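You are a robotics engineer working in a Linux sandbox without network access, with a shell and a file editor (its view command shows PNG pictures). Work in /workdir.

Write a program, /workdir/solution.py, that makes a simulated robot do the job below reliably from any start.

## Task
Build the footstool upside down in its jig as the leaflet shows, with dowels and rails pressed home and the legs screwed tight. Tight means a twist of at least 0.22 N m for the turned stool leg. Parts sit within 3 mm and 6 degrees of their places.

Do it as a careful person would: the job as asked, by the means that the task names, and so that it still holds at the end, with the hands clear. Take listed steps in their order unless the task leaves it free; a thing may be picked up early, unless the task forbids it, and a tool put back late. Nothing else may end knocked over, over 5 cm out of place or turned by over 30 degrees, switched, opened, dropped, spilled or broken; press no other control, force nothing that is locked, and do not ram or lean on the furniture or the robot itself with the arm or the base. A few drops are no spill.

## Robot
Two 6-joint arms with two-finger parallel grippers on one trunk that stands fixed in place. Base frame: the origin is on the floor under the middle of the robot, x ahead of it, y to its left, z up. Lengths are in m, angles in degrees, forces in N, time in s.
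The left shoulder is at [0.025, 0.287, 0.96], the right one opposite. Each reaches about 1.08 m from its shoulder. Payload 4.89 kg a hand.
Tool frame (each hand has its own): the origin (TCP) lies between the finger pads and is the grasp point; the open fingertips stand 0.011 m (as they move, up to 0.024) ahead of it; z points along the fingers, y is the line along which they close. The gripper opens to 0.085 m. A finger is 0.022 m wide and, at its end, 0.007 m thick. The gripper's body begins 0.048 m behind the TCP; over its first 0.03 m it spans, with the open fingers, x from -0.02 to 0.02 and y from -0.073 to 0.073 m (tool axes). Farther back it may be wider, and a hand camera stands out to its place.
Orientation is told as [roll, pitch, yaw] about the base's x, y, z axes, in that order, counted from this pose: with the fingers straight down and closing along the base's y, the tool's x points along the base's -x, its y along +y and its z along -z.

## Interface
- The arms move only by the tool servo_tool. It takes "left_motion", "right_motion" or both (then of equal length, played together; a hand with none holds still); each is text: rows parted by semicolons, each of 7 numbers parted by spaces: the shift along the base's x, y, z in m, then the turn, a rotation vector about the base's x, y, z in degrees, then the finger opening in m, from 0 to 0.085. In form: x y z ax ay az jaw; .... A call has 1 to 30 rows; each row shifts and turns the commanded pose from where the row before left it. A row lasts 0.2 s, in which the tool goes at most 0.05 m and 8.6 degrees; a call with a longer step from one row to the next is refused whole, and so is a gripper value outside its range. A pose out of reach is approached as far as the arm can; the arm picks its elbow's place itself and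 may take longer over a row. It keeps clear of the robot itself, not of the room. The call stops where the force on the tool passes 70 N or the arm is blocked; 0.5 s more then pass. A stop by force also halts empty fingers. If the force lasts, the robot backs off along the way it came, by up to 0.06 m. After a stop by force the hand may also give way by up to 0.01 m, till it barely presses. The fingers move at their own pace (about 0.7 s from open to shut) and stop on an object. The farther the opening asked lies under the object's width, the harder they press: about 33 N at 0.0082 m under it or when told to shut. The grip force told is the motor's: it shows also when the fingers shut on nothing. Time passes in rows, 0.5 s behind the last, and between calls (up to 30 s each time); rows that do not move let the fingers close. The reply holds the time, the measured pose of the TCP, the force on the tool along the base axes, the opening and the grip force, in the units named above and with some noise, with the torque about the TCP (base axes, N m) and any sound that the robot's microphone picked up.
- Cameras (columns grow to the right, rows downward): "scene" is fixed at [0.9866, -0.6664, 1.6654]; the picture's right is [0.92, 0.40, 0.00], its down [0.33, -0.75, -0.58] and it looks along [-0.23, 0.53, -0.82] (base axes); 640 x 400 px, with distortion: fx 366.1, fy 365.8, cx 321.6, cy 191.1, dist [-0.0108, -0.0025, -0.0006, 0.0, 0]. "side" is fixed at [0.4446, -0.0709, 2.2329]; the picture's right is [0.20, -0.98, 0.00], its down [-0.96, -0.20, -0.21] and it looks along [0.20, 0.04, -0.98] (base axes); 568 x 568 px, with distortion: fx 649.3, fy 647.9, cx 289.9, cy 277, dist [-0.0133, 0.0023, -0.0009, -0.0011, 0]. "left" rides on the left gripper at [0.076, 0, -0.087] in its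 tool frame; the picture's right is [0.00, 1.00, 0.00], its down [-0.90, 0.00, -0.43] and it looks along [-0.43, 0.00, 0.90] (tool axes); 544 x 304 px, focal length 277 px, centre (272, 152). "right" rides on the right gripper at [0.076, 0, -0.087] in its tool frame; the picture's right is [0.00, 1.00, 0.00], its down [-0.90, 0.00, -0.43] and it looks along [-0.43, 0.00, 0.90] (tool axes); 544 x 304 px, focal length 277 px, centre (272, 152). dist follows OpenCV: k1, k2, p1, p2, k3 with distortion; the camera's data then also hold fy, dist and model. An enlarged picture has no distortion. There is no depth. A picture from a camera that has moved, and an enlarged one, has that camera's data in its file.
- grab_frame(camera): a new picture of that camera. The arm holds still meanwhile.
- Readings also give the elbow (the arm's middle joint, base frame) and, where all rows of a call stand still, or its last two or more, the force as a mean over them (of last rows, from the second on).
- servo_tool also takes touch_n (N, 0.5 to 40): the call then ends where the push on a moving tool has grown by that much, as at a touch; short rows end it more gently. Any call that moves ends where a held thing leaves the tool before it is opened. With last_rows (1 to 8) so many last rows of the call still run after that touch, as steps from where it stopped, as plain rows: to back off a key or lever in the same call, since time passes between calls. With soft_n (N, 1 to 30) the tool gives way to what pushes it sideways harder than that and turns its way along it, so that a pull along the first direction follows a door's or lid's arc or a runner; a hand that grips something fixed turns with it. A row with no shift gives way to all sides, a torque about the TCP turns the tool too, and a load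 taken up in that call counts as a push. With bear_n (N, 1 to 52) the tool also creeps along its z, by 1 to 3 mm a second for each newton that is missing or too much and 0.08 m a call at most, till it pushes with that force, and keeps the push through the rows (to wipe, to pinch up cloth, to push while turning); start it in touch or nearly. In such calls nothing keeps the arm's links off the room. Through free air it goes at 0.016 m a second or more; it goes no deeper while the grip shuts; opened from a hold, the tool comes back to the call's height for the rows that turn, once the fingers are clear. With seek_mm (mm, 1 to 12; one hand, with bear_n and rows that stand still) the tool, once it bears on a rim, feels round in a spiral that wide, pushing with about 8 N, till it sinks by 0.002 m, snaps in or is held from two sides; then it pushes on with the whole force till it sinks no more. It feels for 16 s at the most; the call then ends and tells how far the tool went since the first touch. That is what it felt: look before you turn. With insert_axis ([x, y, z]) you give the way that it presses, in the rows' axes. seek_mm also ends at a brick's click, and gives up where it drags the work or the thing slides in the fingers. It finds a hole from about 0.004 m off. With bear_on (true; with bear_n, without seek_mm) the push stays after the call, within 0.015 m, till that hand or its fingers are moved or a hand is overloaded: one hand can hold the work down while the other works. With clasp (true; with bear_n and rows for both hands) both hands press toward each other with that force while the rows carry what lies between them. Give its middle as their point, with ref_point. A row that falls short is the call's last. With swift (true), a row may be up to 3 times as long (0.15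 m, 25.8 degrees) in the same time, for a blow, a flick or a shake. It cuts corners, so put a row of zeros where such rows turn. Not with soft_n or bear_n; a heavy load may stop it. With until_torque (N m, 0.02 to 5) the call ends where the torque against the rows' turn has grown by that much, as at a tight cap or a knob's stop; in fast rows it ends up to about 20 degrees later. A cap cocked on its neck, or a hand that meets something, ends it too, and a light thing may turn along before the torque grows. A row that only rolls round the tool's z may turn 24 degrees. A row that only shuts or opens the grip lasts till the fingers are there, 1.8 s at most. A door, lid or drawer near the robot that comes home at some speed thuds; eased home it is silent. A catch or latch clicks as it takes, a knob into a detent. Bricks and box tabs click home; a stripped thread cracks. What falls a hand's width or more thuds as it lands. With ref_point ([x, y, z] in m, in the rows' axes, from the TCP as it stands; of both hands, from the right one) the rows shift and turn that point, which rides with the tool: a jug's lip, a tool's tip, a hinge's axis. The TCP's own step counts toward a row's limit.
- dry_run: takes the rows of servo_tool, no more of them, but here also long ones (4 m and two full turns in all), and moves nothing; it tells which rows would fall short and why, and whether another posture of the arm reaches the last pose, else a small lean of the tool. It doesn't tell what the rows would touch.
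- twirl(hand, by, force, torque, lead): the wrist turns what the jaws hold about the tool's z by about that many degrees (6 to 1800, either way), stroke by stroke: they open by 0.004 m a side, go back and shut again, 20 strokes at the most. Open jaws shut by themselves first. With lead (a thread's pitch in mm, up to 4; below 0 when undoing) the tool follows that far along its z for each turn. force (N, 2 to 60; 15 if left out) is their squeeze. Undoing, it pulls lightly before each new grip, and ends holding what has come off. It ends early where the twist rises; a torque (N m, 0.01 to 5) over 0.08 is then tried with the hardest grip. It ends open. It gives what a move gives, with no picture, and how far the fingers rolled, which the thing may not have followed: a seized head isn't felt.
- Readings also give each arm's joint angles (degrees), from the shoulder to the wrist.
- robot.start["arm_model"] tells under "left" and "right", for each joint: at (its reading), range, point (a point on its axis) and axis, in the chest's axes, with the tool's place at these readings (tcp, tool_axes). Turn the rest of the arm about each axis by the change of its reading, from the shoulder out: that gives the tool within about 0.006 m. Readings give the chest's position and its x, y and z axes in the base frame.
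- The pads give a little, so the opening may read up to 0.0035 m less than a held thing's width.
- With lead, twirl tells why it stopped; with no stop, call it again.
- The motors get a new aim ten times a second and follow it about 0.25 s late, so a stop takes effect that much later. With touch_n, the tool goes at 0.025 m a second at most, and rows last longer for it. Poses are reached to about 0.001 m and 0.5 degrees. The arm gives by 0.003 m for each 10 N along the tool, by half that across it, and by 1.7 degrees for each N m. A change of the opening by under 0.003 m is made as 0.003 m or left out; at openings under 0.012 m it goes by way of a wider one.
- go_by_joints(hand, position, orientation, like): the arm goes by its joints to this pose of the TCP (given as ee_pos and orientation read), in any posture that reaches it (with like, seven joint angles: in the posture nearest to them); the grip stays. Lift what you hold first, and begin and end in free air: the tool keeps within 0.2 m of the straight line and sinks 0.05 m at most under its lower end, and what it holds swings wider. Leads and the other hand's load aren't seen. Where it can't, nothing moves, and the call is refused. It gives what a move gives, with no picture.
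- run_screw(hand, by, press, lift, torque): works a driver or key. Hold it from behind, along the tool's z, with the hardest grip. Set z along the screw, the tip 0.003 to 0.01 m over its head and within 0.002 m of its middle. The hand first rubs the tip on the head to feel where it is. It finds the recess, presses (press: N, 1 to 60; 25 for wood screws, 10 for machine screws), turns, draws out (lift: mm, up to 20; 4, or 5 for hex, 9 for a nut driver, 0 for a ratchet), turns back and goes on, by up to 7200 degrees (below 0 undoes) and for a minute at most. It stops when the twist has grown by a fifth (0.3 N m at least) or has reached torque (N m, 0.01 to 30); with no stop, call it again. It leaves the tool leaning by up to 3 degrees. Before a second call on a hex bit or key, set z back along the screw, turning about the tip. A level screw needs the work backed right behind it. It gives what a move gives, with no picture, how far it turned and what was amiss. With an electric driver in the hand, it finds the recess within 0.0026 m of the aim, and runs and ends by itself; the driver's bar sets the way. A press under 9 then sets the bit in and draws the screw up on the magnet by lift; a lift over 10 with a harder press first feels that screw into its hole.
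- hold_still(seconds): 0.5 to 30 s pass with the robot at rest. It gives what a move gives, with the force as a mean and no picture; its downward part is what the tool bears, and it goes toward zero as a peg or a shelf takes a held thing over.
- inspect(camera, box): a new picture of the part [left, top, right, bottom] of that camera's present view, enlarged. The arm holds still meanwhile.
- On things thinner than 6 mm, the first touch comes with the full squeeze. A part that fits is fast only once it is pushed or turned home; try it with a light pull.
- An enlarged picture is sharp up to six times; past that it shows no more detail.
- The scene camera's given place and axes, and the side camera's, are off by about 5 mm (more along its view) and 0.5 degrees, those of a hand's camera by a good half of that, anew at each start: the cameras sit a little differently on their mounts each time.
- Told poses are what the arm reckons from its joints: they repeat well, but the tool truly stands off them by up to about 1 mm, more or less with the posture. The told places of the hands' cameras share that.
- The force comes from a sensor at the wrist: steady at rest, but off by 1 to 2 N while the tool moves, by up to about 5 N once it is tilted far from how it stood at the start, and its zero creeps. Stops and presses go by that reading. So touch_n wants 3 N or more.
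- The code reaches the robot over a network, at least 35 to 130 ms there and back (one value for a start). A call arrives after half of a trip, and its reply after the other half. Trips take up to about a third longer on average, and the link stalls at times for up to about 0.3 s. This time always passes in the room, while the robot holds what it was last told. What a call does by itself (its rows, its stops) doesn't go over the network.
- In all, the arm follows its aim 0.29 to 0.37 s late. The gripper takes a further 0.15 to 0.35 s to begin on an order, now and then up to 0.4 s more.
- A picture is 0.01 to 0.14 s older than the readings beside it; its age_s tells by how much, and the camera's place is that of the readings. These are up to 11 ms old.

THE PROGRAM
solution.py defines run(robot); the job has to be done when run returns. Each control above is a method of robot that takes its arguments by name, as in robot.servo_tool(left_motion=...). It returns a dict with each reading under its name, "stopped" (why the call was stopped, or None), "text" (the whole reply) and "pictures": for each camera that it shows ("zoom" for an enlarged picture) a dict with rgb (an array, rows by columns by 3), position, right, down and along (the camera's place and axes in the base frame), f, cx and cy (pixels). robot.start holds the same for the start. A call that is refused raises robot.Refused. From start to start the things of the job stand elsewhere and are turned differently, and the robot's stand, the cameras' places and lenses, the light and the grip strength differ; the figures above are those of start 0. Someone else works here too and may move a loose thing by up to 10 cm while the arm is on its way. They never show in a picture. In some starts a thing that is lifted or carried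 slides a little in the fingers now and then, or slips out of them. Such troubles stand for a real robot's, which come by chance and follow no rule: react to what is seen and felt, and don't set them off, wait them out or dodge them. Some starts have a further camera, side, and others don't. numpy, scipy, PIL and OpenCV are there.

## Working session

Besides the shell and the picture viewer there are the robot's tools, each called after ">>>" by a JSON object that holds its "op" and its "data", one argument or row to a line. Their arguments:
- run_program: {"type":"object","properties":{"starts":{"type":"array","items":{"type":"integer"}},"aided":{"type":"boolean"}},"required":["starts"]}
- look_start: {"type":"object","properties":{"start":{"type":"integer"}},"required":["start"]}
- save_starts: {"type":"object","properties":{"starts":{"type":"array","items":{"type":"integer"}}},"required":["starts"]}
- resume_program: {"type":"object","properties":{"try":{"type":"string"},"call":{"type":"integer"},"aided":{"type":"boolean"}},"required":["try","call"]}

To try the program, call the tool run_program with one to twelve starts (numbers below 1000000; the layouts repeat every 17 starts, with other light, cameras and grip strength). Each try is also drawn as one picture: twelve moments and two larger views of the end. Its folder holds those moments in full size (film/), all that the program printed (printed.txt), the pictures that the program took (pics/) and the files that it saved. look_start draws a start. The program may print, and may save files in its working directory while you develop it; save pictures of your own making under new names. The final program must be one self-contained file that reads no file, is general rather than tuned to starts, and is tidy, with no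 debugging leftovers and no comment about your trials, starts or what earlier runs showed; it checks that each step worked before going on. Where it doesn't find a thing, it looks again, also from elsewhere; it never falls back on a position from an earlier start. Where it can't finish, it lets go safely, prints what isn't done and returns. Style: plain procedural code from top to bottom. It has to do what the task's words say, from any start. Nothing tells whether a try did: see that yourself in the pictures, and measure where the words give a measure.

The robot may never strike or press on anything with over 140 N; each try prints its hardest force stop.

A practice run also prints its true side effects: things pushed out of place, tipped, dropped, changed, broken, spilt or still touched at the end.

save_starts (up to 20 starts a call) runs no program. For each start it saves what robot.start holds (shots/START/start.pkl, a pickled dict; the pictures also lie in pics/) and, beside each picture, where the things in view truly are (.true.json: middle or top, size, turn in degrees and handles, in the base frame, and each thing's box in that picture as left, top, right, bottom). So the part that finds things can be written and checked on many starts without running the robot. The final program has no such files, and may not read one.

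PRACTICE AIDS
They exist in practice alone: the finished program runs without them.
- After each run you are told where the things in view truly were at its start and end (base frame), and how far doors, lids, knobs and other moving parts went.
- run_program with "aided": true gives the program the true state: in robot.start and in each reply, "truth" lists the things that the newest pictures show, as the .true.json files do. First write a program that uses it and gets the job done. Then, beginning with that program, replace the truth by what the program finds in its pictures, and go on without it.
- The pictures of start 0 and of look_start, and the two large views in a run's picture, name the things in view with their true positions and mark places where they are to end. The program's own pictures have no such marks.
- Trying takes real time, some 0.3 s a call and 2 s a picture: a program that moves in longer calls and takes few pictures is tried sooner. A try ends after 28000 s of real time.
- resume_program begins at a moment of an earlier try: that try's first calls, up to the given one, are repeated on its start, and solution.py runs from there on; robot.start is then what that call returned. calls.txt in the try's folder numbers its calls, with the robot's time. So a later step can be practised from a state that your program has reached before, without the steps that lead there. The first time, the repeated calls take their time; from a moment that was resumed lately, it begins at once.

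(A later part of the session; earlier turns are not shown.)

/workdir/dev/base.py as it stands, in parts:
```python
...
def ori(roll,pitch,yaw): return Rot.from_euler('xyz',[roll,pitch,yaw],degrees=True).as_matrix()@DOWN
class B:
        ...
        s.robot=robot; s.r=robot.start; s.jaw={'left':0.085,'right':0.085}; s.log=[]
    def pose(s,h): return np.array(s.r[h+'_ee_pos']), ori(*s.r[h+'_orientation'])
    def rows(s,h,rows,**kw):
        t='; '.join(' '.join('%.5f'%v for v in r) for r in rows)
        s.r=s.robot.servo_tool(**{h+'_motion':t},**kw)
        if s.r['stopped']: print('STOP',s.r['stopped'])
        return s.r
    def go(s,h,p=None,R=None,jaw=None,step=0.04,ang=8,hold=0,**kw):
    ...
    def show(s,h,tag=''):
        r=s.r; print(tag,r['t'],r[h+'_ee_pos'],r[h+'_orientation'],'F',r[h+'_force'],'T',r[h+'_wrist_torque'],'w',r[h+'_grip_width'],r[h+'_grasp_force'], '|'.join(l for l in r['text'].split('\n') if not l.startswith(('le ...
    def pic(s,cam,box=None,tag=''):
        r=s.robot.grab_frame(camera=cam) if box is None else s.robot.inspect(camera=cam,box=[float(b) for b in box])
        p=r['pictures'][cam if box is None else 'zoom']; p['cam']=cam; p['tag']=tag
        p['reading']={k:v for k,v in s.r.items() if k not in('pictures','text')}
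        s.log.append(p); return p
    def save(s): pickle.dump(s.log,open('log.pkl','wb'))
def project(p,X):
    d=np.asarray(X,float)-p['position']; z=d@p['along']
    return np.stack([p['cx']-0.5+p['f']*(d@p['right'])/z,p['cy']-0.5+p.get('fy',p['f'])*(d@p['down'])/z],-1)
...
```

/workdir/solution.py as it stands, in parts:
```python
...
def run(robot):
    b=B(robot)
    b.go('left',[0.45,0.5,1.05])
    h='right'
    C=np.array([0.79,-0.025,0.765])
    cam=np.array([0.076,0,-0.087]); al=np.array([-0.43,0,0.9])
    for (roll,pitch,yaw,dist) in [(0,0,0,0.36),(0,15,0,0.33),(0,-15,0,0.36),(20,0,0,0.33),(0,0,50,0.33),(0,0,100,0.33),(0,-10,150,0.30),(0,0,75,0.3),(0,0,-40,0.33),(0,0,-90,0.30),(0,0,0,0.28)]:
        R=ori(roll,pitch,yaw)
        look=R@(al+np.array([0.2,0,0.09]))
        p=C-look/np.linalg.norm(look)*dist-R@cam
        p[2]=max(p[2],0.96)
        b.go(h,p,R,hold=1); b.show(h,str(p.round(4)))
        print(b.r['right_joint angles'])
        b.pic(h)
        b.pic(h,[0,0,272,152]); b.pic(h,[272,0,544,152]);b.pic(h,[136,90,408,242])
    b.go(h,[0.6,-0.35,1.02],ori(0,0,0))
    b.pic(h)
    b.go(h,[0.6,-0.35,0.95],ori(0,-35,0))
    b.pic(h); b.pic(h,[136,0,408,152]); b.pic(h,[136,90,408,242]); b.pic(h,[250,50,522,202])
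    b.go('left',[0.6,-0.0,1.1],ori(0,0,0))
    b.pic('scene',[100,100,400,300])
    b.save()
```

View /workdir/v/a.png

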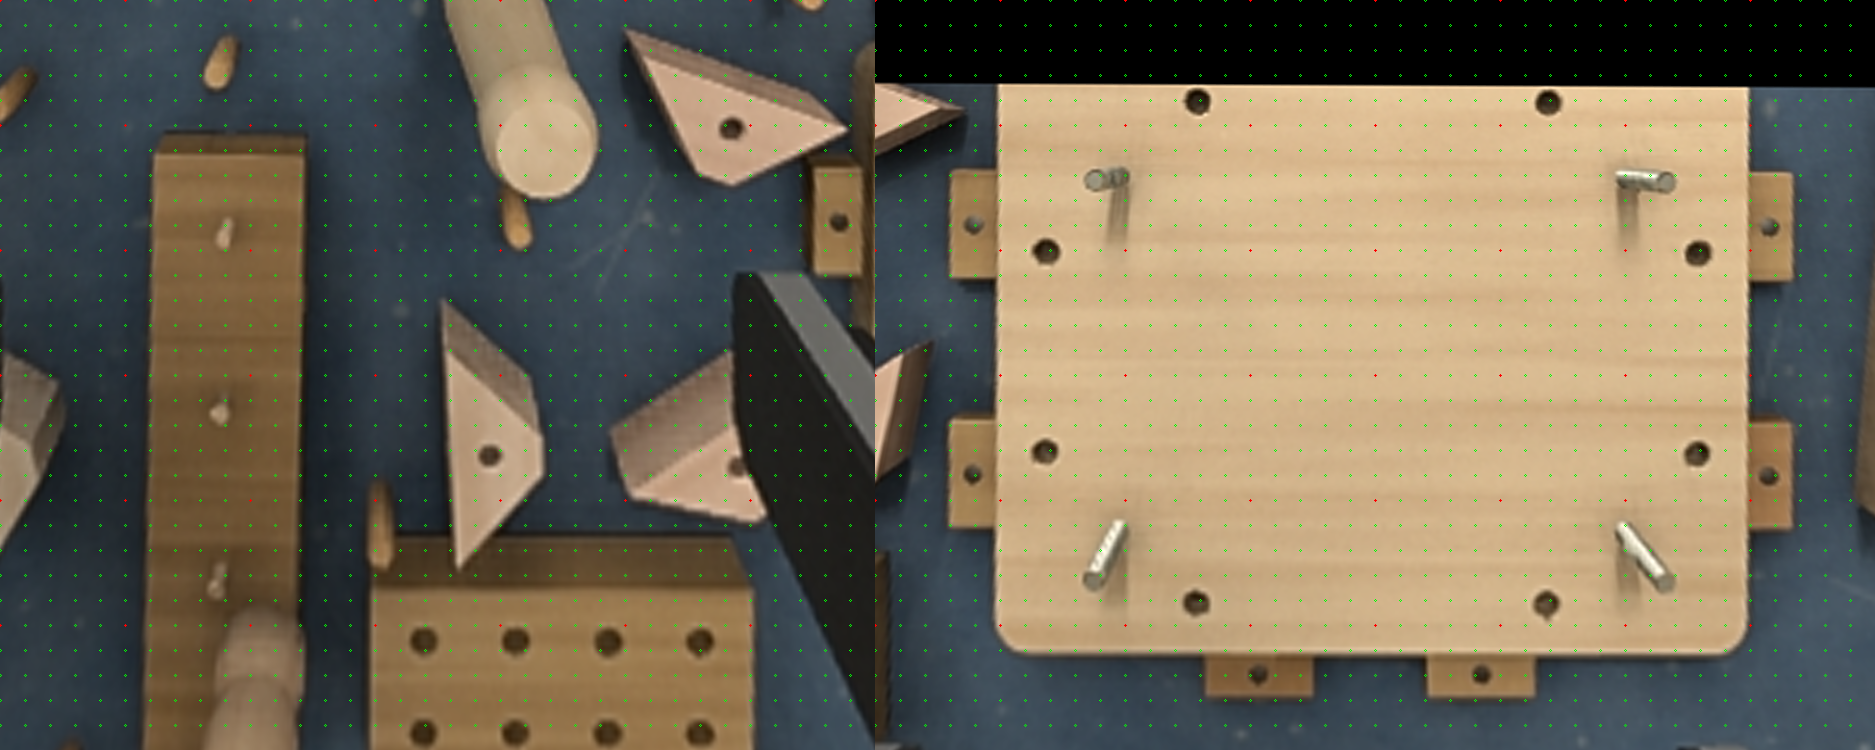

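```bash
cd /workdir
cat dev/base.py > solution.py; cat >> solution.py <<'EOF'
def run(robot):
    b=B(robot); h='right'
    b.go('left',[0.45,0.5,1.05])
    R=ori(0,0,0)
    def fine(p,R=R):
        b.go(h,p,R,hold=1); b.go(h,p,R,hold=1)
    def dowel(src,hole,off,step):
        b.go(h,[*src,0.95],R,jaw=0.03); fine([*src,0.83]); b.pic(h,[172,150,372,262]); fine([*src,0.781]); b.show(h,'at')
        b.go(h,jaw=0.0,hold=3); b.show(h,'shut'); b.pic(h); b.pic(h,[212,150,332,262])
        b.go(h,[*src,0.96]); b.show(h,'up'); b.pic(h,[212,150,332,262])
        t=np.array(hole)+off
        b.go(h,[*t,0.96]); fine([*t,0.803]); b.show(h,'over'); b.pic(h,[212,150,332,262])
        for k in range(22):
            b.rows(h,[[0,0,-step,0,0,0,0]]+[[0]*7]*2); b.show(h,'  d')
            if abs(b.r[h+'_force'][2])>38: break
        b.pic(h,[212,150,332,262])
        b.go(h,jaw=0.03,hold=3); b.show(h,'open'); b.pic(h,[212,150,332,262])
        b.go(h,[*t,0.96])
        r=robot.grab_frame(camera='side'); print([t for t in r['truth']['things'] if 'dowel' in t['name'] and abs(t['centre'][1])<0.14] if isinstance(r['truth'],dict) else [t for t in r['truth'] if 'dowel' in t['name'] and abs(t['centre'][1])<0.14])
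    dowel([0.674,-0.41],[0.6908,-0.0711],[0,0],0.0015)
    dowel([0.687,-0.494],[0.6911,0.0692],[0.002,0],0.002)
    b.save()
EOF
```

```text
(no output)
```

>>> {"op": "run_program", "data": {
  "starts": [0],
  "aided": true
}}

```text
start 0: the program ran to its end; ended at 108 s after 84 calls; force stops 0; side effects: none; picture: runs/004_start0/film.png
truly, at the start (base frame, m): bored corner block middle [0.696, -0.213, 0.756], turned -109.0 degrees; bored corner block middle [0.826, -0.496, 0.756], turned 15.0 degrees; bored corner block middle [0.825, -0.207, 0.756], turned -57.0 degrees; bored corner block middle [0.819, -0.302, 0.756], turned 3.0 degrees; fluted dowel middle [0.674, -0.41, 0.755], turned 54.0 degrees; fluted dowel middle [0.647, -0.135, 0.755], turned -28.0 degrees; fluted dowel middle [0.981, -0.067, 0.755], turned 131.0 degrees; fluted dowel middle [0.643, -0.181, 0.755], turned -101.0 degrees; fluted dowel middle [0.858, -0.346, 0.755], turned 30.0 degrees; fluted dowel middle [0.967, -0.474, 0.755], turned -118.0 degrees; fluted dowel middle [0.735, -0.293, 0.755], turned -112.0 degrees; fluted dowel middle [0.687, -0.494, 0.755], turned -7.0 degrees; long stool rail middle [0.83, 0.389, 0.757], turned -174.0 degrees; long stool rail middle [0.808, 0.328, 0.757], turned -1.0 degrees; short stool rail middle [0.767, 0.22, 0.757], turned -95.0 degrees; short stool rail middle [0.848, 0.275, 0.757], turned -95.0 degrees
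truly, at the end (base frame, m): bored corner block middle [0.696, -0.213, 0.756], turned -109.0 degrees; bored corner block middle [0.826, -0.496, 0.756], turned 15.0 degrees; bored corner block middle [0.825, -0.207, 0.756], turned -57.0 degrees; bored corner block middle [0.819, -0.302, 0.756], turned 3.0 degrees; fluted dowel middle [0.691, -0.07, 0.764], turned 47.0 degrees; fluted dowel middle [0.647, -0.135, 0.755], turned -28.0 degrees; fluted dowel middle [0.981, -0.067, 0.755], turned 131.0 degrees; fluted dowel middle [0.643, -0.181, 0.755], turned -101.0 degrees; fluted dowel middle [0.858, -0.346, 0.755], turned 30.0 degrees; fluted dowel middle [0.967, -0.474, 0.755], turned -118.0 degrees; fluted dowel middle [0.735, -0.293, 0.755], turned -112.0 degrees; fluted dowel middle [0.68, 0.069, 0.763], turned -91.0 degrees; long stool rail middle [0.83, 0.389, 0.757], turned -174.0 degrees; long stool rail middle [0.808, 0.328, 0.757], turned -1.0 degrees; short stool rail middle [0.767, 0.22, 0.757], turned -95.0 degrees; short stool rail middle [0.848, 0.275, 0.757], turned -95.0 degrees
 -0.2, -0.1] F [-2.8, -1.0, 11.0] T [-0.14, 0.08, 0.02] w 0.0101 32.5 
  d 83.3 [0.6932, 0.0689, 0.799] [0.0, -0.2, -0.1] F [-3.6, -1.1, 14.9] T [-0.22, 0.07, 0.03] w 0.0101 32.8 
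  d 84.6 [0.6939, 0.0689, 0.7978] [0.0, -0.4, -0.1] F [-1.8, -1.8, 16.0] T [-0.19, 0.14, 0.06] w 0.0101 32.9 
  d 85.9 [0.6937, 0.0689, 0.7958] [-0.1, -0.2, 0.0] F [-2.0, -1.8, 16.0] T [-0.07, 0.09, 0.05] w 0.0097 32.7 
  d 87.2 [0.6934, 0.069, 0.7939] [-0.1, -0.2, 0.0] F [-2.7, -1.1, 16.7] T [-0.13, 0.06, 0.05] w 0.0097 32.7 
  d 88.5 [0.6932, 0.0691, 0.7922] [-0.1, -0.2, 0.0] F [-2.6, -1.0, 17.4] T [-0.16, 0.1, 0.04] w 0.0097 32.9 
  d 89.8 [0.6938, 0.0691, 0.7905] [-0.2, -0.1, 0.0] F [-3.9, -2.4, 17.4] T [-0.16, 0.12, 0.04] w 0.0097 32.7 
  d 91.2 [0.6936, 0.0692, 0.789] [-0.1, -0.2, 0.0] F [-3.9, -2.2, 17.9] T [-0.05, 0.04, 0.03] w 0.0097 32.7 
  d 92.5 [0.6935, 0.0693, 0.7878] [-0.1, -0.3, 0.0] F [-4.3, -2.3, 19.9] T [-0.07, 0.06, -0.01] w 0.0097 32.7 
  d 93.8 [0.6934, 0.0695, 0.7868] [-0.2, -0.1, -0.1] F [-7.1, -3.8, 22.7] T [-0.15, 0.08, -0.02] w 0.0097 33.2 
  d 95.1 [0.6928, 0.0694, 0.7857] [-0.1, -0.3, -0.1] F [-5.5, -3.2, 24.6] T [-0.08, 0.1, -0.02] w 0.0097 32.1 
  d 96.4 [0.6932, 0.0698, 0.783] [0.0, -0.2, 0.0] F [-7.7, -2.4, 24.6] T [-0.06, 0.17, -0.01] w 0.0097 33.3 
  d 97.7 [0.6932, 0.0698, 0.7818] [-0.1, -0.2, 0.0] F [-8.2, -2.2, 24.9] T [-0.08, 0.08, -0.02] w 0.0097 32.8 
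  d 99.0 [0.6931, 0.0698, 0.7813] [0.0, -0.3, 0.0] F [-6.1, -1.2, 28.1] T [-0.1, 0.15, -0.02] w 0.0097 32.9 
  d 100.4 [0.6932, 0.0698, 0.7813] [0.1, -0.2, 0.0] F [-6.6, -2.4, 30.9] T [-0.02, 0.21, -0.01] w 0.0097 32.7 
  d 101.7 [0.6931, 0.0698, 0.7813] [0.1, -0.2, 0.0] F [-7.7, -2.9, 34.8] T [-0.04, 0.25, -0.02] w 0.0097 32.6 
  d 103.0 [0.6931, 0.0698, 0.7813] [0.1, -0.2, 0.0] F [-8.8, -3.3, 38.7] T [-0.11, 0.27, 0.0] w 0.0097 32.3 
open 105.9 [0.6936, 0.07, 0.7817] [0.1, -0.2, 0.0] F [0.0, 0.1, 0.0] T [-0.02, 0.01, 0.0] w 0.0304 0.1 
[{'name': 'fluted dowel', 'centre': [0.691, -0.07, 0.764], 'size': [0.01, 0.01, 0.03], 'yaw': 47.0, 'tilt': 2, 'foot_top_z': [0.749, 0.78]}, {'name': 'fluted dowel', 'centre': [0.647, -0.135, 0.755], 'size': [0.01, 0.01, 0.03], 'yaw': -28.0, 'tilt': 0, 'foot_top_z': [0.74, 0.77]}, {'name': 'fluted dowel', 'centre': [0.981, -0.067, 0.755], 'size': [0.01, 0.01, 0.03], 'yaw': 131.0, 'tilt': 0, 'foot_top_z': [0.74, 0.77]}, {'name': 'fluted dowel', 'centre': [0.68, 0.069, 0.763], 'size': [0.01, 0.01, 0.03], 'yaw': -91.0, 'tilt': 90, 'foot_top_z': [0.757, 0.769]}]
```

```bash
cd /workdir; head -32 runs/004_start0/printed.txt | cut -c1-150; cat > dev/sheet.py <<'EOF'
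import sys,pickle,cv2,numpy as np,glob
def sheet(ims,out,n=3,sc=1.0):
    h=max(i.shape[0] for i in ims); w=max(i.shape[1] for i in ims)
    ims=[cv2.copyMakeBorder(i,0,h-i.shape[0],0,w-i.shape[1],cv2.BORDER_CONSTANT) for i in ims]
    while len(ims)%n: ims.append(ims[0]*0)
    im=np.vstack([np.hstack(ims[i:i+n]) for i in range(0,len(ims),n)])
    cv2.imwrite(out,cv2.resize(im,None,fx=sc,fy=sc,interpolation=cv2.INTER_AREA))
if __name__=='__main__':
    run=glob.glob(f'/workdir/runs/{int(sys.argv[1]):03d}_*')[0]
    L=pickle.load(open(run+'/log.pkl','rb'))
    sel=eval(sys.argv[2]) if len(sys.argv)>2 else range(len(L))
    sheet([L[i]['rgb'][:,:,::-1].copy() for i in sel],'/workdir/v/a.png',int(sys.argv[3]) if len(sys.argv)>3 else 3,float(sys.argv[4]) if len(sys.argv)>4 else 1)
EOF
python3 dev/sheet.py 4 "[0,1,2,3,4,5,6,11,12]" 3 0.9
```

```text
at 9.6 [0.6745, -0.4097, 0.7814] [0.2, 0.1, 0.3] F [0.0, 0.2, 0.3] T [-0.03, -0.01, 0.01] w 0.03 0.0 
shut 11.7 [0.6736, -0.4102, 0.7804] [0.2, 0.1, 0.3] F [0.0, 0.2, 0.4] T [-0.02, -0.01, 0.01] w 0.0101 32.5 
up 13.7 [0.6743, -0.4104, 0.9604] [0.2, 0.1, 0.3] F [0.7, 0.1, -0.4] T [-0.02, 0.09, 0.0] w 0.0101 32.8 
over 20.9 [0.6906, -0.0713, 0.802] [0.3, 0.0, -0.2] F [0.0, 0.3, -0.3] T [-0.03, 0.0, 0.01] w 0.0101 32.6 
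  d 22.4 [0.6906, -0.0712, 0.8013] [0.3, 0.0, -0.2] F [0.1, 0.2, 0.0] T [-0.03, 0.01, 0.01] w 0.0101 33.3 
  d 23.7 [0.6906, -0.071, 0.7991] [0.3, 0.0, -0.2] F [0.3, 0.5, 0.0] T [-0.07, 0.06, 0.02] w 0.0101 32.7 
  d 25.0 [0.6907, -0.0711, 0.7982] [0.3, 0.0, -0.2] F [0.4, 0.7, 0.2] T [-0.1, 0.05, 0.02] w 0.0101 32.9 
  d 26.3 [0.6905, -0.071, 0.7967] [0.3, 0.0, -0.1] F [-0.8, 1.8, 1.3] T [-0.11, -0.01, 0.01] w 0.0101 32.4 
  d 27.6 [0.6906, -0.0711, 0.7967] [0.5, 0.0, -0.1] F [-1.9, 2.9, 4.8] T [-0.04, 0.07, 0.0] w 0.0101 32.5 
  d 28.9 [0.6906, -0.0709, 0.7944] [0.5, 0.0, -0.1] F [-1.2, 2.8, 2.7] T [0.03, 0.03, 0.01] w 0.0097 32.7 
  d 30.2 [0.6906, -0.0708, 0.7937] [0.5, 0.1, -0.1] F [-1.7, 2.6, 4.5] T [0.05, 0.14, 0.0] w 0.0097 33.0 
  d 31.6 [0.6908, -0.0708, 0.7923] [0.5, 0.0, -0.1] F [-2.2, 2.9, 4.7] T [0.0, 0.06, 0.0] w 0.0097 33.0 
  d 32.9 [0.6908, -0.0707, 0.7919] [0.3, 0.0, -0.2] F [-1.9, 0.3, 5.9] T [0.02, 0.08, 0.0] w 0.0097 32.3 
  d 34.2 [0.6909, -0.0708, 0.7917] [0.4, 0.0, -0.1] F [-3.3, 2.3, 8.0] T [-0.01, 0.1, 0.0] w 0.0097 32.6 
  d 35.5 [0.6911, -0.0707, 0.7912] [0.4, 0.0, -0.1] F [-4.0, 1.8, 10.4] T [0.0, 0.11, 0.02] w 0.0097 32.3 
  d 36.8 [0.6915, -0.0707, 0.791] [0.4, 0.0, -0.1] F [-4.2, 1.7, 12.6] T [-0.02, 0.16, 0.02] w 0.0097 32.9 
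  d 38.1 [0.6914, -0.0706, 0.7906] [0.4, -0.3, -0.2] F [-2.5, 0.5, 15.4] T [-0.06, 0.04, 0.02] w 0.0097 33.0 
  d 39.5 [0.6913, -0.0706, 0.7899] [0.5, -0.3, -0.1] F [-2.3, 2.1, 16.6] T [0.01, 0.12, 0.03] w 0.0097 33.3 
  d 40.8 [0.6917, -0.0706, 0.7882] [0.4, -0.4, -0.1] F [-1.5, 0.5, 16.9] T [-0.05, 0.09, 0.01] w 0.0097 32.6 
  d 42.1 [0.6918, -0.0706, 0.7866] [0.4, -0.3, -0.1] F [-2.0, 0.1, 17.5] T [0.0, 0.03, 0.03] w 0.0097 32.2 
  d 43.4 [0.692, -0.0706, 0.7859] [0.3, -0.3, -0.1] F [-2.5, 0.2, 17.5] T [-0.05, 0.02, 0.02] w 0.0097 32.7 
  d 44.7 [0.6921, -0.0706, 0.7843] [0.4, -0.3, -0.1] F [-1.8, 0.1, 17.7] T [-0.04, 0.06, 0.02] w 0.0097 32.5 
  d 46.0 [0.6922, -0.0707, 0.783] [0.3, -0.3, -0.1] F [-2.3, 0.5, 17.9] T [-0.1, 0.06, 0.01] w 0.0097 32.7 
  d 47.4 [0.6922, -0.0703, 0.7816] [0.2, -0.2, -0.2] F [-2.8, 0.3, 18.6] T [-0.09, 0.08, -0.01] w 0.0097 32.5 
  d 48.7 [0.6923, -0.0703, 0.7815] [0.2, -0.2, -0.2] F [-3.3, 0.3, 20.9] T [-0.18, 0.13, 0.01] w 0.0097 33.2 
  d 50.0 [0.6923, -0.0703, 0.7815] [0.2, -0.2, -0.2] F [-3.6, -0.1, 24.5] T [-0.18, 0.27, -0.02] w 0.0097 32.8 
open 52.7 [0.6923, -0.0703, 0.7816] [0.2, -0.1, -0.2] F [0.4, 0.6, 0.2] T [-0.07, 0.06, -0.01] w 0.0304 0.1 
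[{'name': 'fluted dowel', 'centre': [0.691, -0.07, 0.764], 'size': [0.01, 0.01, 0.03], 'yaw': 47.0, 'tilt': 3, 'foot_top_z': [0.749, 0.78]}, {'name': 
at 64.5 [0.6872, -0.4943, 0.7814] [0.2, 0.1, -0.1] F [0.1, 0.5, 0.2] T [-0.06, 0.02, 0.01] w 0.0304 0.1 
shut 66.4 [0.6871, -0.4943, 0.7814] [-0.3, -0.1, -0.1] F [0.2, 0.1, 0.0] T [-0.02, 0.03, -0.01] w 0.0101 33.6 
up 68.4 [0.6864, -0.4934, 0.959] [0.1, 0.0, -0.1] F [0.8, -0.3, -0.4] T [0.05, 0.11, 0.0] w 0.0101 32.8 
over 75.2 [0.6929, 0.0684, 0.8033] [0.1, -0.1, -0.1] F [0.0, 0.1, 0.1] T [-0.02, 0.0, 0.01] w 0.0101 32.6 
```

View /workdir/v/a.png

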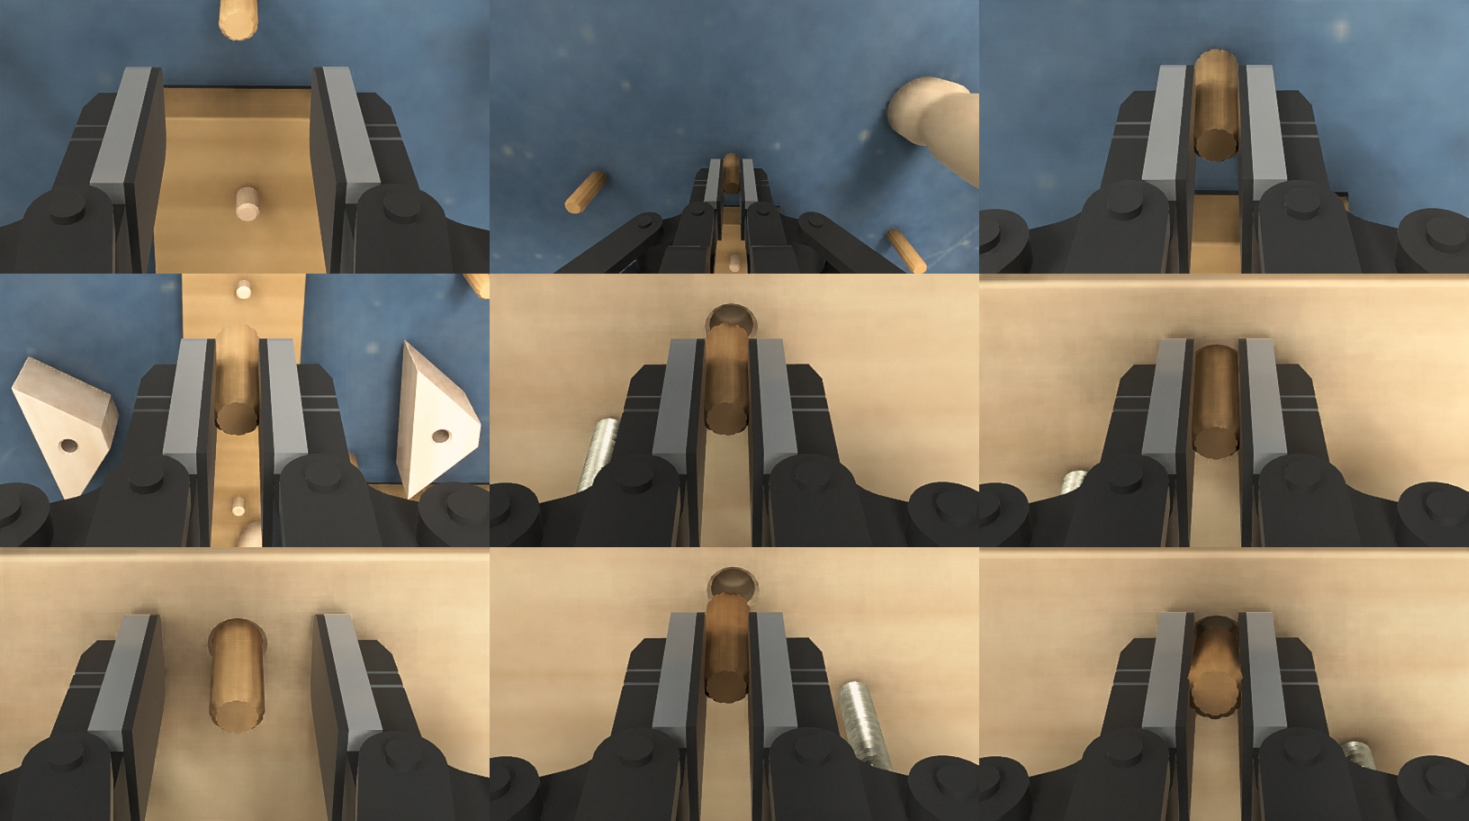

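```bash
cd /workdir; cat dev/base.py > solution.py; cat >> solution.py <<'EOF'
def truth(robot,name,cam='side'):
    r=robot.grab_frame(camera=cam); T=r['truth']['things'] if isinstance(r['truth'],dict) else r['truth']
    print([(t['centre'],t['tilt'],t['foot_top_z']) for t in T if name in t['name'] and abs(t['centre'][1])<0.14 and 0.66<t['centre'][0]<0.92])
def run(robot):
    b=B(robot); h='right'
    b.go('left',[0.45,0.5,1.05])
    R=ori(0,0,0)
    def fine(p,R=R):
        b.go(h,p,R,hold=1); b.go(h,p,R,hold=1)
    b.go(h,[0.79,-0.07,1.0],R,jaw=0.03); b.go(h,[0.89,-0.07,0.83],R)
    def rep(tag):
        r=b.r; print(tag,np.round((np.array(r[h+'_ee_pos'])-[0.89,-0.07,0.83])*1000,1),r[h+'_orientation'],r['right_joint angles'])
    rep('start')
    for d in [(0,0,0)]*3+[(0.3,0,0)]*4+[(0,0.3,0)]*4+[(0,0,-0.3)]*4+[(-1,0,0)]*2+[(0,-1,0)]*2+[(0,0,-3)]*4+[(0,0,0)]*2+[(0,0,12),(0,0,-12),(0,0,12),(0,0,-12)]:
        b.rows(h,[[*np.array(d)/1000,0,0,0,0.03]]); rep(str(d))
    b.r=robot.hold_still(seconds=2); rep('hold')
    b.go(h,[0.79,-0.07,1.0])
    def dowel(src,hole,off,**kw):
        b.go(h,[*src,0.95],R,jaw=0.03); fine([*src,0.83]);  fine([*src,0.781])
        b.go(h,jaw=0.0,hold=3); b.show(h,'shut'); e=np.array(b.r[h+'_ee_pos'][:2])-src
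        b.go(h,[*src,0.96])
        t=np.array(hole)+off+[e[0],0]
        b.go(h,[*t,0.96]); fine([*t,0.800]); b.show(h,'over'); b.pic(h,[212,150,332,262])
        b.rows(h,[[0]*7]*3,**kw); b.show(h,'  seek')
        b.pic(h,[212,150,332,262])
        b.go(h,jaw=0.03,hold=3); b.show(h,'open'); b.pic(h,[212,150,332,262]); truth(robot,'dowel',h)
        b.go(h,[*t,0.815]); b.go(h,jaw=0,hold=4)
        b.go(h,[*t,0.785],touch_n=5,step=0.003); b.show(h,'touch')
        for k in range(12):
            b.rows(h,[[0,0,-0.002,0,0,0,0]]+[[0]*7]*2); b.show(h,'  d')
            if abs(b.r[h+'_force'][2])>42: break
        b.go(h,[*t,0.85]); b.go(h,jaw=0.03,hold=2); b.pic(h,[212,90,332,202]); truth(robot,'dowel',h)
        b.go(h,[*t,0.96])
    dowel([0.674,-0.41],[0.6908,-0.0706],[0,0],bear_n=12,seek_mm=3)
    dowel([0.687,-0.494],[0.6911,0.0695],[0.002,0],bear_n=12,seek_mm=3)
    b.save()
EOF
```

```text
(no output)
```

>>> {"op": "run_program", "data": {
  "starts": [0],
  "aided": true
}}

```text
start 0: the program ran to its end; ended at 159 s after 106 calls; force stops 0; side effects: none; picture: runs/005_start0/film.png
truly, at the start (base frame, m): bored corner block middle [0.696, -0.213, 0.756], turned -109.0 degrees; bored corner block middle [0.826, -0.496, 0.756], turned 15.0 degrees; bored corner block middle [0.825, -0.207, 0.756], turned -57.0 degrees; bored corner block middle [0.819, -0.302, 0.756], turned 3.0 degrees; fluted dowel middle [0.674, -0.41, 0.755], turned 54.0 degrees; fluted dowel middle [0.647, -0.135, 0.755], turned -28.0 degrees; fluted dowel middle [0.981, -0.067, 0.755], turned 131.0 degrees; fluted dowel middle [0.643, -0.181, 0.755], turned -101.0 degrees; fluted dowel middle [0.858, -0.346, 0.755], turned 30.0 degrees; fluted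 dowel middle [0.967, -0.474, 0.755], turned -118.0 degrees; fluted dowel middle [0.735, -0.293, 0.755], turned -112.0 degrees; fluted dowel middle [0.687, -0.494, 0.755], turned -7.0 degrees; long stool rail middle [0.83, 0.389, 0.757], turned -174.0 degrees; long stool rail middle [0.808, 0.328, 0.757], turned -1.0 degrees; short stool rail middle [0.767, 0.22, 0.757], turned -95.0 degrees; short stool rail middle [0.848, 0.275, 0.757], turned -95.0 degrees
truly, at the end (base frame, m): bored corner block middle [0.696, -0.213, 0.756], turned -109.0 degrees; bored corner block middle [0.826, -0.496, 0.756], turned 15.0 degrees; bored corner block middle [0.825, -0.207, 0.756], turned -57.0 degrees; bored corner block middle [0.819, -0.302, 0.756], turned 3.0 degrees; fluted dowel middle [0.691, -0.069, 0.761], turned 49.0 degrees; fluted dowel middle [0.647, -0.135, 0.755], turned -28.0 degrees; fluted dowel middle [0.981, -0.067, 0.755], turned 131.0 degrees; fluted dowel middle [0.643, -0.181, 0.755], turned -101.0 degrees; fluted dowel middle [0.858, -0.346, 0.755], turned 30.0 degrees; fluted dowel middle [0.967, -0.474, 0.755], turned -118.0 degrees; fluted dowel middle [0.735, -0.293, 0.755], turned -112.0 degrees; fluted dowel middle [0.691, -0.082, 0.773], turned -14.0 degrees; long stool rail middle [0.83, 0.389, 0.757], turned -174.0 degrees; long stool rail middle [0.808, 0.328, 0.757], turned -1.0 degrees; short stool rail middle [0.767, 0.22, 0.757], turned -95.0 degrees; short stool rail middle [0.848, 0.275, 0.757], turned -95.0 degrees
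.7971] [-0.9, 0.0, 0.4] F [-3.9, -2.2, 27.8] T [-0.04, 0.18, 0.02] w 0.0 22.8 
  d 87.4 [0.6924, -0.0696, 0.7969] [-0.9, -0.1, 0.4] F [-3.4, -3.6, 31.9] T [-0.12, 0.12, 0.01] w 0.0 22.3 
  d 88.7 [0.6931, -0.0693, 0.7966] [-0.8, 0.0, 0.4] F [-6.2, -2.6, 35.4] T [-0.1, 0.2, 0.03] w 0.0 22.8 
[([0.691, -0.069, 0.76], 2, [0.745, 0.776])]
shut 103.8 [0.6867, -0.4947, 0.7805] [-0.1, 0.4, -0.1] F [0.1, -0.1, -0.3] T [0.0, 0.0, 0.0] w 0.0101 32.7 
STOP stopped in row 13 (right hand): the held thing left the tool; the commanded pose is now the measured one
over 111.7 [0.6926, 0.0696, 0.8] [0.0, -0.2, -0.1] F [0.3, 0.2, 0.2] T [-0.01, 0.05, 0.02] w 0.0 26.8 
  seek 130.3 [0.696, 0.0686, 0.781] [0.3, -0.3, -0.1] F [-0.2, 5.1, 7.7] T [0.0, 0.07, -0.05] w 0.0 26.4 the right tool went since the first touch: [0.0031, -0.0007, 0.0]
open 132.8 [0.6959, 0.0685, 0.781] [0.4, -0.2, -0.2] F [-0.2, 0.1, 0.0] T [-0.03, -0.02, -0.02] w 0.03 0.0 
[([0.691, -0.069, 0.761], 1, [0.745, 0.776]), ([0.691, -0.082, 0.773], 0, [0.758, 0.788])]
touch 138.6 [0.6925, 0.0692, 0.7844] [0.4, -0.2, 0.3] F [-0.2, 0.3, -0.3] T [-0.05, -0.03, 0.01] w 0.0 27.1 
  d 139.9 [0.6927, 0.0692, 0.7826] [0.4, -0.3, 0.3] F [-0.1, 0.2, 0.3] T [-0.02, -0.01, 0.02] w 0.0 26.6 
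  d 141.2 [0.6926, 0.0692, 0.7811] [0.4, -0.2, 0.3] F [-0.1, -0.1, 0.5] T [0.03, -0.02, 0.02] w 0.0 27.1 
  d 142.6 [0.6926, 0.0692, 0.7811] [0.4, -0.2, 0.3] F [-0.7, -0.2, 4.2] T [-0.05, 0.04, 0.03] w 0.0 26.5 
  d 143.9 [0.6927, 0.0692, 0.7811] [0.4, -0.2, 0.3] F [-1.8, -1.1, 8.2] T [-0.03, 0.1, 0.03] w 0.0 23.0 
  d 145.2 [0.6927, 0.0692, 0.7811] [0.4, -0.2, 0.3] F [-2.6, -1.7, 12.2] T [-0.06, 0.17, 0.02] w 0.0 23.3 
  d 146.5 [0.6927, 0.0692, 0.7811] [0.4, -0.2, 0.3] F [-3.6, -2.3, 15.6] T [-0.09, 0.22, -0.01] w 0.0 23.5 
  d 147.8 [0.6927, 0.0692, 0.7811] [0.4, -0.2, 0.3] F [-4.5, -3.0, 19.5] T [-0.1, 0.25, 0.01] w 0.0 23.2 
  d 149.1 [0.6927, 0.0693, 0.781] [0.4, -0.2, 0.3] F [-5.6, -3.8, 23.8] T [-0.11, 0.28, 0.01] w 0.0 22.5 
  d 150.4 [0.6927, 0.0693, 0.781] [0.4, -0.2, 0.3] F [-6.5, -4.4, 27.7] T [-0.13, 0.3, 0.03] w 0.0 23.0 
  d 151.8 [0.6927, 0.0693, 0.781] [0.4, -0.2, 0.3] F [-7.3, -5.0, 32.0] T [-0.16, 0.4, 0.03] w 0.0 22.6 
  d 153.1 [0.6927, 0.0693, 0.781] [0.4, -0.2, 0.3] F [-8.4, -6.0, 35.6] T [-0.14, 0.41, 0.03] w 0.0 22.9 
  d 154.4 [0.6927, 0.0693, 0.781] [0.4, -0.2, 0.3] F [-9.6, -6.7, 39.3] T [-0.15, 0.43, 0.04] w 0.0 23.0 
[([0.691, -0.069, 0.761], 1, [0.745, 0.776]), ([0.691, -0.082, 0.773], 0, [0.758, 0.788])]
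```

```bash
cd /workdir; head -50 runs/005_start0/printed.txt | cut -c1-250; python3 dev/sheet.py 5 "range(8)" 4 0.7
```

```text
start [ 0.  -0.1  1.5] [0.4, 0.1, 0.3] [14.2, 70.2, 0.0, 24.2, 94.4, 89.6, 13.9]
(0, 0, 0) [ 0.2 -0.4  0.8] [0.4, 0.1, 0.3] [14.2, 70.1, 0.0, 24.5, 94.7, 89.6, 13.9]
(0, 0, 0) [ 0.2 -0.4  0.9] [0.4, 0.1, 0.2] [14.2, 70.1, 0.0, 24.5, 94.7, 89.6, 13.9]
(0, 0, 0) [ 0.2 -0.4  0.9] [0.4, 0.1, 0.3] [14.2, 70.1, 0.0, 24.5, 94.7, 89.6, 13.9]
(0.3, 0, 0) [ 0.2 -0.4  0.9] [0.4, 0.1, 0.2] [14.2, 70.1, 0.0, 24.5, 94.7, 89.6, 13.9]
(0.3, 0, 0) [1.2 0.1 1. ] [0.4, 0.0, 0.2] [14.2, 70.5, 0.0, 23.8, 94.3, 89.6, 14.0]
(0.3, 0, 0) [1.2 0.1 0.8] [0.4, 0.1, 0.2] [14.2, 70.5, 0.0, 23.8, 94.3, 89.6, 14.0]
(0.3, 0, 0) [1.2 0.1 0.8] [0.4, 0.1, 0.2] [14.2, 70.5, 0.0, 23.8, 94.3, 89.6, 14.0]
(0, 0.3, 0) [1.2 0.1 0.8] [0.4, 0.1, 0.2] [14.2, 70.5, 0.0, 23.8, 94.3, 89.6, 14.0]
(0, 0.3, 0) [1.2 0.1 0.8] [0.4, 0.1, 0.2] [14.2, 70.5, 0.0, 23.8, 94.3, 89.6, 14.0]
(0, 0.3, 0) [1.2 0.1 0.8] [0.4, 0.1, 0.2] [14.2, 70.5, 0.0, 23.8, 94.3, 89.6, 14.0]
(0, 0.3, 0) [1.5 1.5 0.8] [0.3, 0.1, 0.2] [14.3, 70.8, 0.0, 23.2, 94.0, 89.6, 14.0]
(0, 0, -0.3) [1.6 1.4 0.8] [0.4, 0.1, 0.2] [14.3, 70.8, 0.0, 23.2, 94.0, 89.6, 14.0]
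(0, 0, -0.3) [1.6 1.4 0.8] [0.4, 0.1, 0.2] [14.3, 70.8, 0.0, 23.2, 94.0, 89.6, 14.0]
(0, 0, -0.3) [ 1.7  1.3 -0.4] [0.4, 0.1, 0.2] [14.3, 70.8, 0.0, 23.3, 94.1, 89.6, 14.0]
(0, 0, -0.3) [ 1.7  1.3 -0.3] [0.4, 0.1, 0.2] [14.3, 70.8, 0.0, 23.3, 94.1, 89.6, 14.0]
(-1, 0, 0) [ 0.6  0.9 -0.3] [0.4, 0.1, 0.2] [14.3, 70.5, 0.0, 24.0, 94.5, 89.6, 14.0]
(-1, 0, 0) [-0.4  0.8 -0.2] [0.4, 0.1, 0.2] [14.3, 70.1, 0.0, 24.6, 94.8, 89.6, 14.0]
(0, -1, 0) [-0.3  0.7 -0.2] [0.4, 0.1, 0.2] [14.3, 70.1, 0.0, 24.7, 94.8, 89.6, 14.0]
(0, -1, 0) [-0.7 -0.9  0. ] [0.4, 0.0, 0.2] [14.2, 69.8, 0.0, 25.3, 95.2, 89.6, 13.9]
(0, 0, -3) [-0.9 -0.7 -3.1] [0.4, 0.1, 0.2] [14.2, 69.9, 0.0, 25.6, 95.5, 89.6, 13.9]
(0, 0, -3) [-0.8 -0.6 -6.6] [0.4, 0.1, 0.2] [14.2, 70.0, 0.0, 25.8, 95.9, 89.6, 13.9]
(0, 0, -3) [-0.9 -0.7 -9.6] [0.4, 0.1, 0.2] [14.2, 70.1, 0.0, 26.1, 96.2, 89.6, 13.9]
(0, 0, -3) [ -0.9  -0.6 -13. ] [0.4, 0.1, 0.2] [14.2, 70.2, 0.0, 26.3, 96.6, 89.6, 13.9]
(0, 0, 0) [ -0.9  -0.6 -12.8] [0.4, 0.1, 0.2] [14.2, 70.2, 0.0, 26.3, 96.6, 89.6, 13.9]
(0, 0, 0) [ -0.8  -0.6 -12.8] [0.4, 0.1, 0.2] [14.2, 70.2, 0.0, 26.3, 96.6, 89.6, 13.9]
(0, 0, 12) [-1.3 -0.5 -0.2] [0.4, 0.0, 0.2] [14.2, 69.8, 0.0, 25.4, 95.2, 89.6, 13.9]
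(0, 0, -12) [ -1.   -0.7 -12.5] [0.4, 0.1, 0.2] [14.2, 70.2, 0.0, 26.4, 96.5, 89.6, 13.9]
(0, 0, 12) [-0.8 -0.7  0.4] [0.4, 0.0, 0.2] [14.2, 69.7, 0.0, 25.4, 95.2, 89.6, 13.9]
(0, 0, -12) [ -1.   -0.8 -12.6] [0.4, 0.1, 0.2] [14.2, 70.2, 0.0, 26.4, 96.6, 89.6, 13.9]
hold [ -1.   -0.8 -12.4] [0.4, 0.1, 0.2] [14.2, 70.1, 0.0, 26.4, 96.6, 89.6, 13.9]
shut 48.7 [0.6741, -0.4098, 0.7815] [-0.2, 0.1, 0.3] F [0.2, 0.4, 0.0] T [-0.06, 0.03, 0.01] w 0.0101 32.7 
over 55.7 [0.6911, -0.0706, 0.7998] [-0.2, 0.1, -0.2] F [0.3, 0.2, 0.1] T [-0.04, 0.04, 0.02] w 0.0101 32.4 
STOP stopped in row 3 (right hand): it sank and bears again, or is held from two sides; the commanded pose is now the measured one
  seek 65.5 [0.6917, -0.0689, 0.79] [-0.9, 0.4, 0.4] F [0.3, -0.4, 0.4] T [-0.12, -0.01, 0.01] w 0.0101 32.5 the right tool went since the first touch: [0.0005, 0.0016, -0.0045]|stopped in row 3 (right hand): it sank and bears again, or is held from 
open 67.7 [0.6917, -0.0689, 0.79] [-1.0, 0.4, 0.4] F [-0.4, 0.6, -0.7] T [-0.09, -0.07, 0.0] w 0.0296 0.0 
[([0.691, -0.069, 0.765], 2, [0.75, 0.78])]
STOP stopped in row 6 (right hand): the force on the tool changed by as much as was asked; the commanded pose now lies on the row's line, as far along as the tool got
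touch 72.9 [0.6908, -0.0702, 0.803] [-1.0, 0.4, 0.4] F [-0.3, 0.1, 1.0] T [0.02, -0.05, 0.01] w 0.0 23.0 stopped in row 6 (right hand): the force on the tool changed by as much as was asked; the commanded pose now lies on the row's line, as far along
  d 74.2 [0.6909, -0.0701, 0.8029] [-0.9, 0.3, 0.4] F [-0.7, 0.1, 4.8] T [-0.05, 0.02, 0.0] w 0.0 22.4 
  d 75.5 [0.6911, -0.0701, 0.8028] [-0.9, 0.3, 0.4] F [-1.5, -0.9, 8.3] T [0.0, 0.05, 0.0] w 0.0 22.8 
  d 76.9 [0.6913, -0.0703, 0.8026] [-0.9, 0.2, 0.4] F [-2.2, -1.6, 12.7] T [-0.01, 0.09, 0.02] w 0.0 22.6 
  d 78.2 [0.6916, -0.0703, 0.8025] [-1.0, 0.2, 0.4] F [-3.5, -2.2, 15.7] T [-0.07, 0.05, 0.02] w 0.0 23.4 
  d 79.5 [0.6913, -0.0706, 0.799] [-0.9, 0.2, 0.4] F [-0.7, -0.1, 8.9] T [-0.06, 0.03, 0.01] w 0.0 23.1 heard: snap
  d 80.8 [0.6916, -0.0697, 0.7982] [-0.9, 0.1, 0.4] F [-2.0, -0.6, 14.0] T [-0.06, -0.01, 0.02] w 0.0 23.4 
  d 82.1 [0.6919, -0.0697, 0.7981] [-0.9, 0.1, 0.4] F [-2.2, -0.8, 17.4] T [-0.1, 0.08, 0.01] w 0.0 23.5 
  d 83.4 [0.6923, -0.0703, 0.7979] [-0.9, 0.0, 0.4] F [-2.7, -1.5, 21.6] T [-0.11, 0.14, 0.02] w 0.0 23.2 
  d 84.8 [0.6922, -0.0703, 0.7975] [-0.9, 0.0, 0.4] F [-2.7, -1.8, 25.4] T [-0.06, 0.12, 0.01] w 0.0 23.2 
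  d 86.1 [0.6926, -0.0697, 0.7971] [-0.9, 0.0, 0.4] F [-3.9, -2.2, 27.8] T [-0.04, 0.18, 0.02] w 0.0 22.8 
  d 87.4 [0.6924, -0.0696, 0.7969] [-0.9, -0.1, 0.4] F [-3.4, -3.6, 31.9] T [-0.12, 0.12, 0.01] w 0.0 22.3 
```

```bash
cd /workdir
python3 - <<'EOF'
import sys; sys.path.insert(0,'dev')
from base import *
import cv2
for s in range(17):
    d=pickle.load(open(f'shots/{s}/start.pkl','rb')); out=[]
    for c in ('scene','side'):
        p=d['pictures'][c]
        x,y=np.meshgrid(np.arange(0.55,1.15,0.002),np.arange(-0.35,0.5,0.002),indexing='ij')
        uv=project(p,np.stack([x,y,0*x+0.758],-1)).astype(np.float32)
        im=cv2.remap(p['rgb'],uv[...,0],uv[...,1],cv2.INTER_LINEAR).astype(float)
        m=((im[...,0]>1.25*im[...,2])&(im[...,0]>120)).astype(np.uint8)
        m=cv2.morphologyEx(m,cv2.MORPH_CLOSE,np.ones((7,7)))
        m=cv2.morphologyEx(m,cv2.MORPH_OPEN,cv2.getStructuringElement(cv2.MORPH_ELLIPSE,(41,41)))
        cs,_=cv2.findContours(m,cv2.RETR_EXTERNAL,cv2.CHAIN_APPROX_NONE)
        if not cs: continue
        (a,b),(w,h),t=cv2.minAreaRect(max(cs,key=cv2.contourArea))
        out.append((abs(w*h*4e-6-0.072),0.55+b*0.002,-0.35+a*0.002,(t+45)%90-45))
    e,x,y,t=min(out)
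    def dist(px,py): return [round(float(np.hypot(x+px-0.06,y+py-sy)),3) for sy in (-0.42,0.42)]
    print(s,round(e,3),round(x,3),round(y,3),round(t,1),'studs',dist(.07,-.1),dist(.07,.1),'holes',dist(.1,-.07),dist(.1,.07),'mid',dist(0,0))
EOF
```

```text
0 0.004 0.784 -0.003 0.0 studs [0.855, 0.951] [0.947, 0.857] holes [0.894, 0.96] [0.957, 0.896] mid [0.836, 0.839]
1 0.005 0.791 0.001 0.0 studs [0.863, 0.954] [0.956, 0.862] holes [0.902, 0.964] [0.965, 0.901] mid [0.844, 0.843]
2 0.005 0.792 -0.007 0.0 studs [0.861, 0.96] [0.952, 0.866] holes [0.9, 0.969] [0.962, 0.905] mid [0.84, 0.847]
3 0.007 0.788 0.142 0.0 studs [0.922, 0.883] [1.037, 0.818] holes [0.963, 0.898] [1.042, 0.854] mid [0.92, 0.779]
4 0.007 0.846 0.009 1.1 studs [0.917, 0.997] [1.006, 0.911] holes [0.956, 1.008] [1.017, 0.949] mid [0.895, 0.887]
5 0.006 0.79 0.051 0.0 studs [0.882, 0.927] [0.983, 0.844] holes [0.922, 0.939] [0.991, 0.882] mid [0.869, 0.818]
6 0.005 0.789 0.141 0.6 studs [0.922, 0.884] [1.037, 0.818] holes [0.963, 0.899] [1.042, 0.855] mid [0.92, 0.78]
7 0.022 0.825 0.16 1.5 studs [0.963, 0.909] [1.077, 0.85] holes [1.004, 0.926] [1.082, 0.886] mid [0.96, 0.808]
8 0.004 0.776 0.094 0.0 studs [0.888, 0.894] [0.997, 0.818] holes [0.929, 0.907] [1.003, 0.855] mid [0.881, 0.787]
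9 0.002 0.789 0.091 0.0 studs [0.899, 0.907] [1.006, 0.831] holes [0.939, 0.92] [1.012, 0.869] mid [0.89, 0.8]
10 0.032 0.842 -0.049 -11.7 studs [0.894, 1.025] [0.974, 0.929] holes [0.932, 1.034] [0.986, 0.968] mid [0.866, 0.912]
11 0.004 0.796 -0.014 0.0 studs [0.862, 0.967] [0.952, 0.872] holes [0.901, 0.976] [0.962, 0.912] mid [0.841, 0.854]
12 0.007 0.791 -0.049 0.0 studs [0.846, 0.983] [0.929, 0.882] holes [0.884, 0.99] [0.941, 0.922] mid [0.82, 0.869]
13 0.006 0.792 0.104 0.0 studs [0.907, 0.903] [1.016, 0.831] holes [0.948, 0.917] [1.022, 0.868] mid [0.9, 0.797]
14 0.008 0.791 0.046 0.0 studs [0.881, 0.931] [0.981, 0.847] holes [0.921, 0.942] [0.989, 0.885] mid [0.867, 0.821]
15 0.002 0.794 0.044 0.0 studs [0.883, 0.934] [0.982, 0.85] holes [0.922, 0.946] [0.99, 0.888] mid [0.868, 0.825]
16 0.006 0.832 0.006 0.0 studs [0.903, 0.986] [0.993, 0.899] holes [0.942, 0.997] [1.003, 0.937] mid [0.882, 0.876]
```

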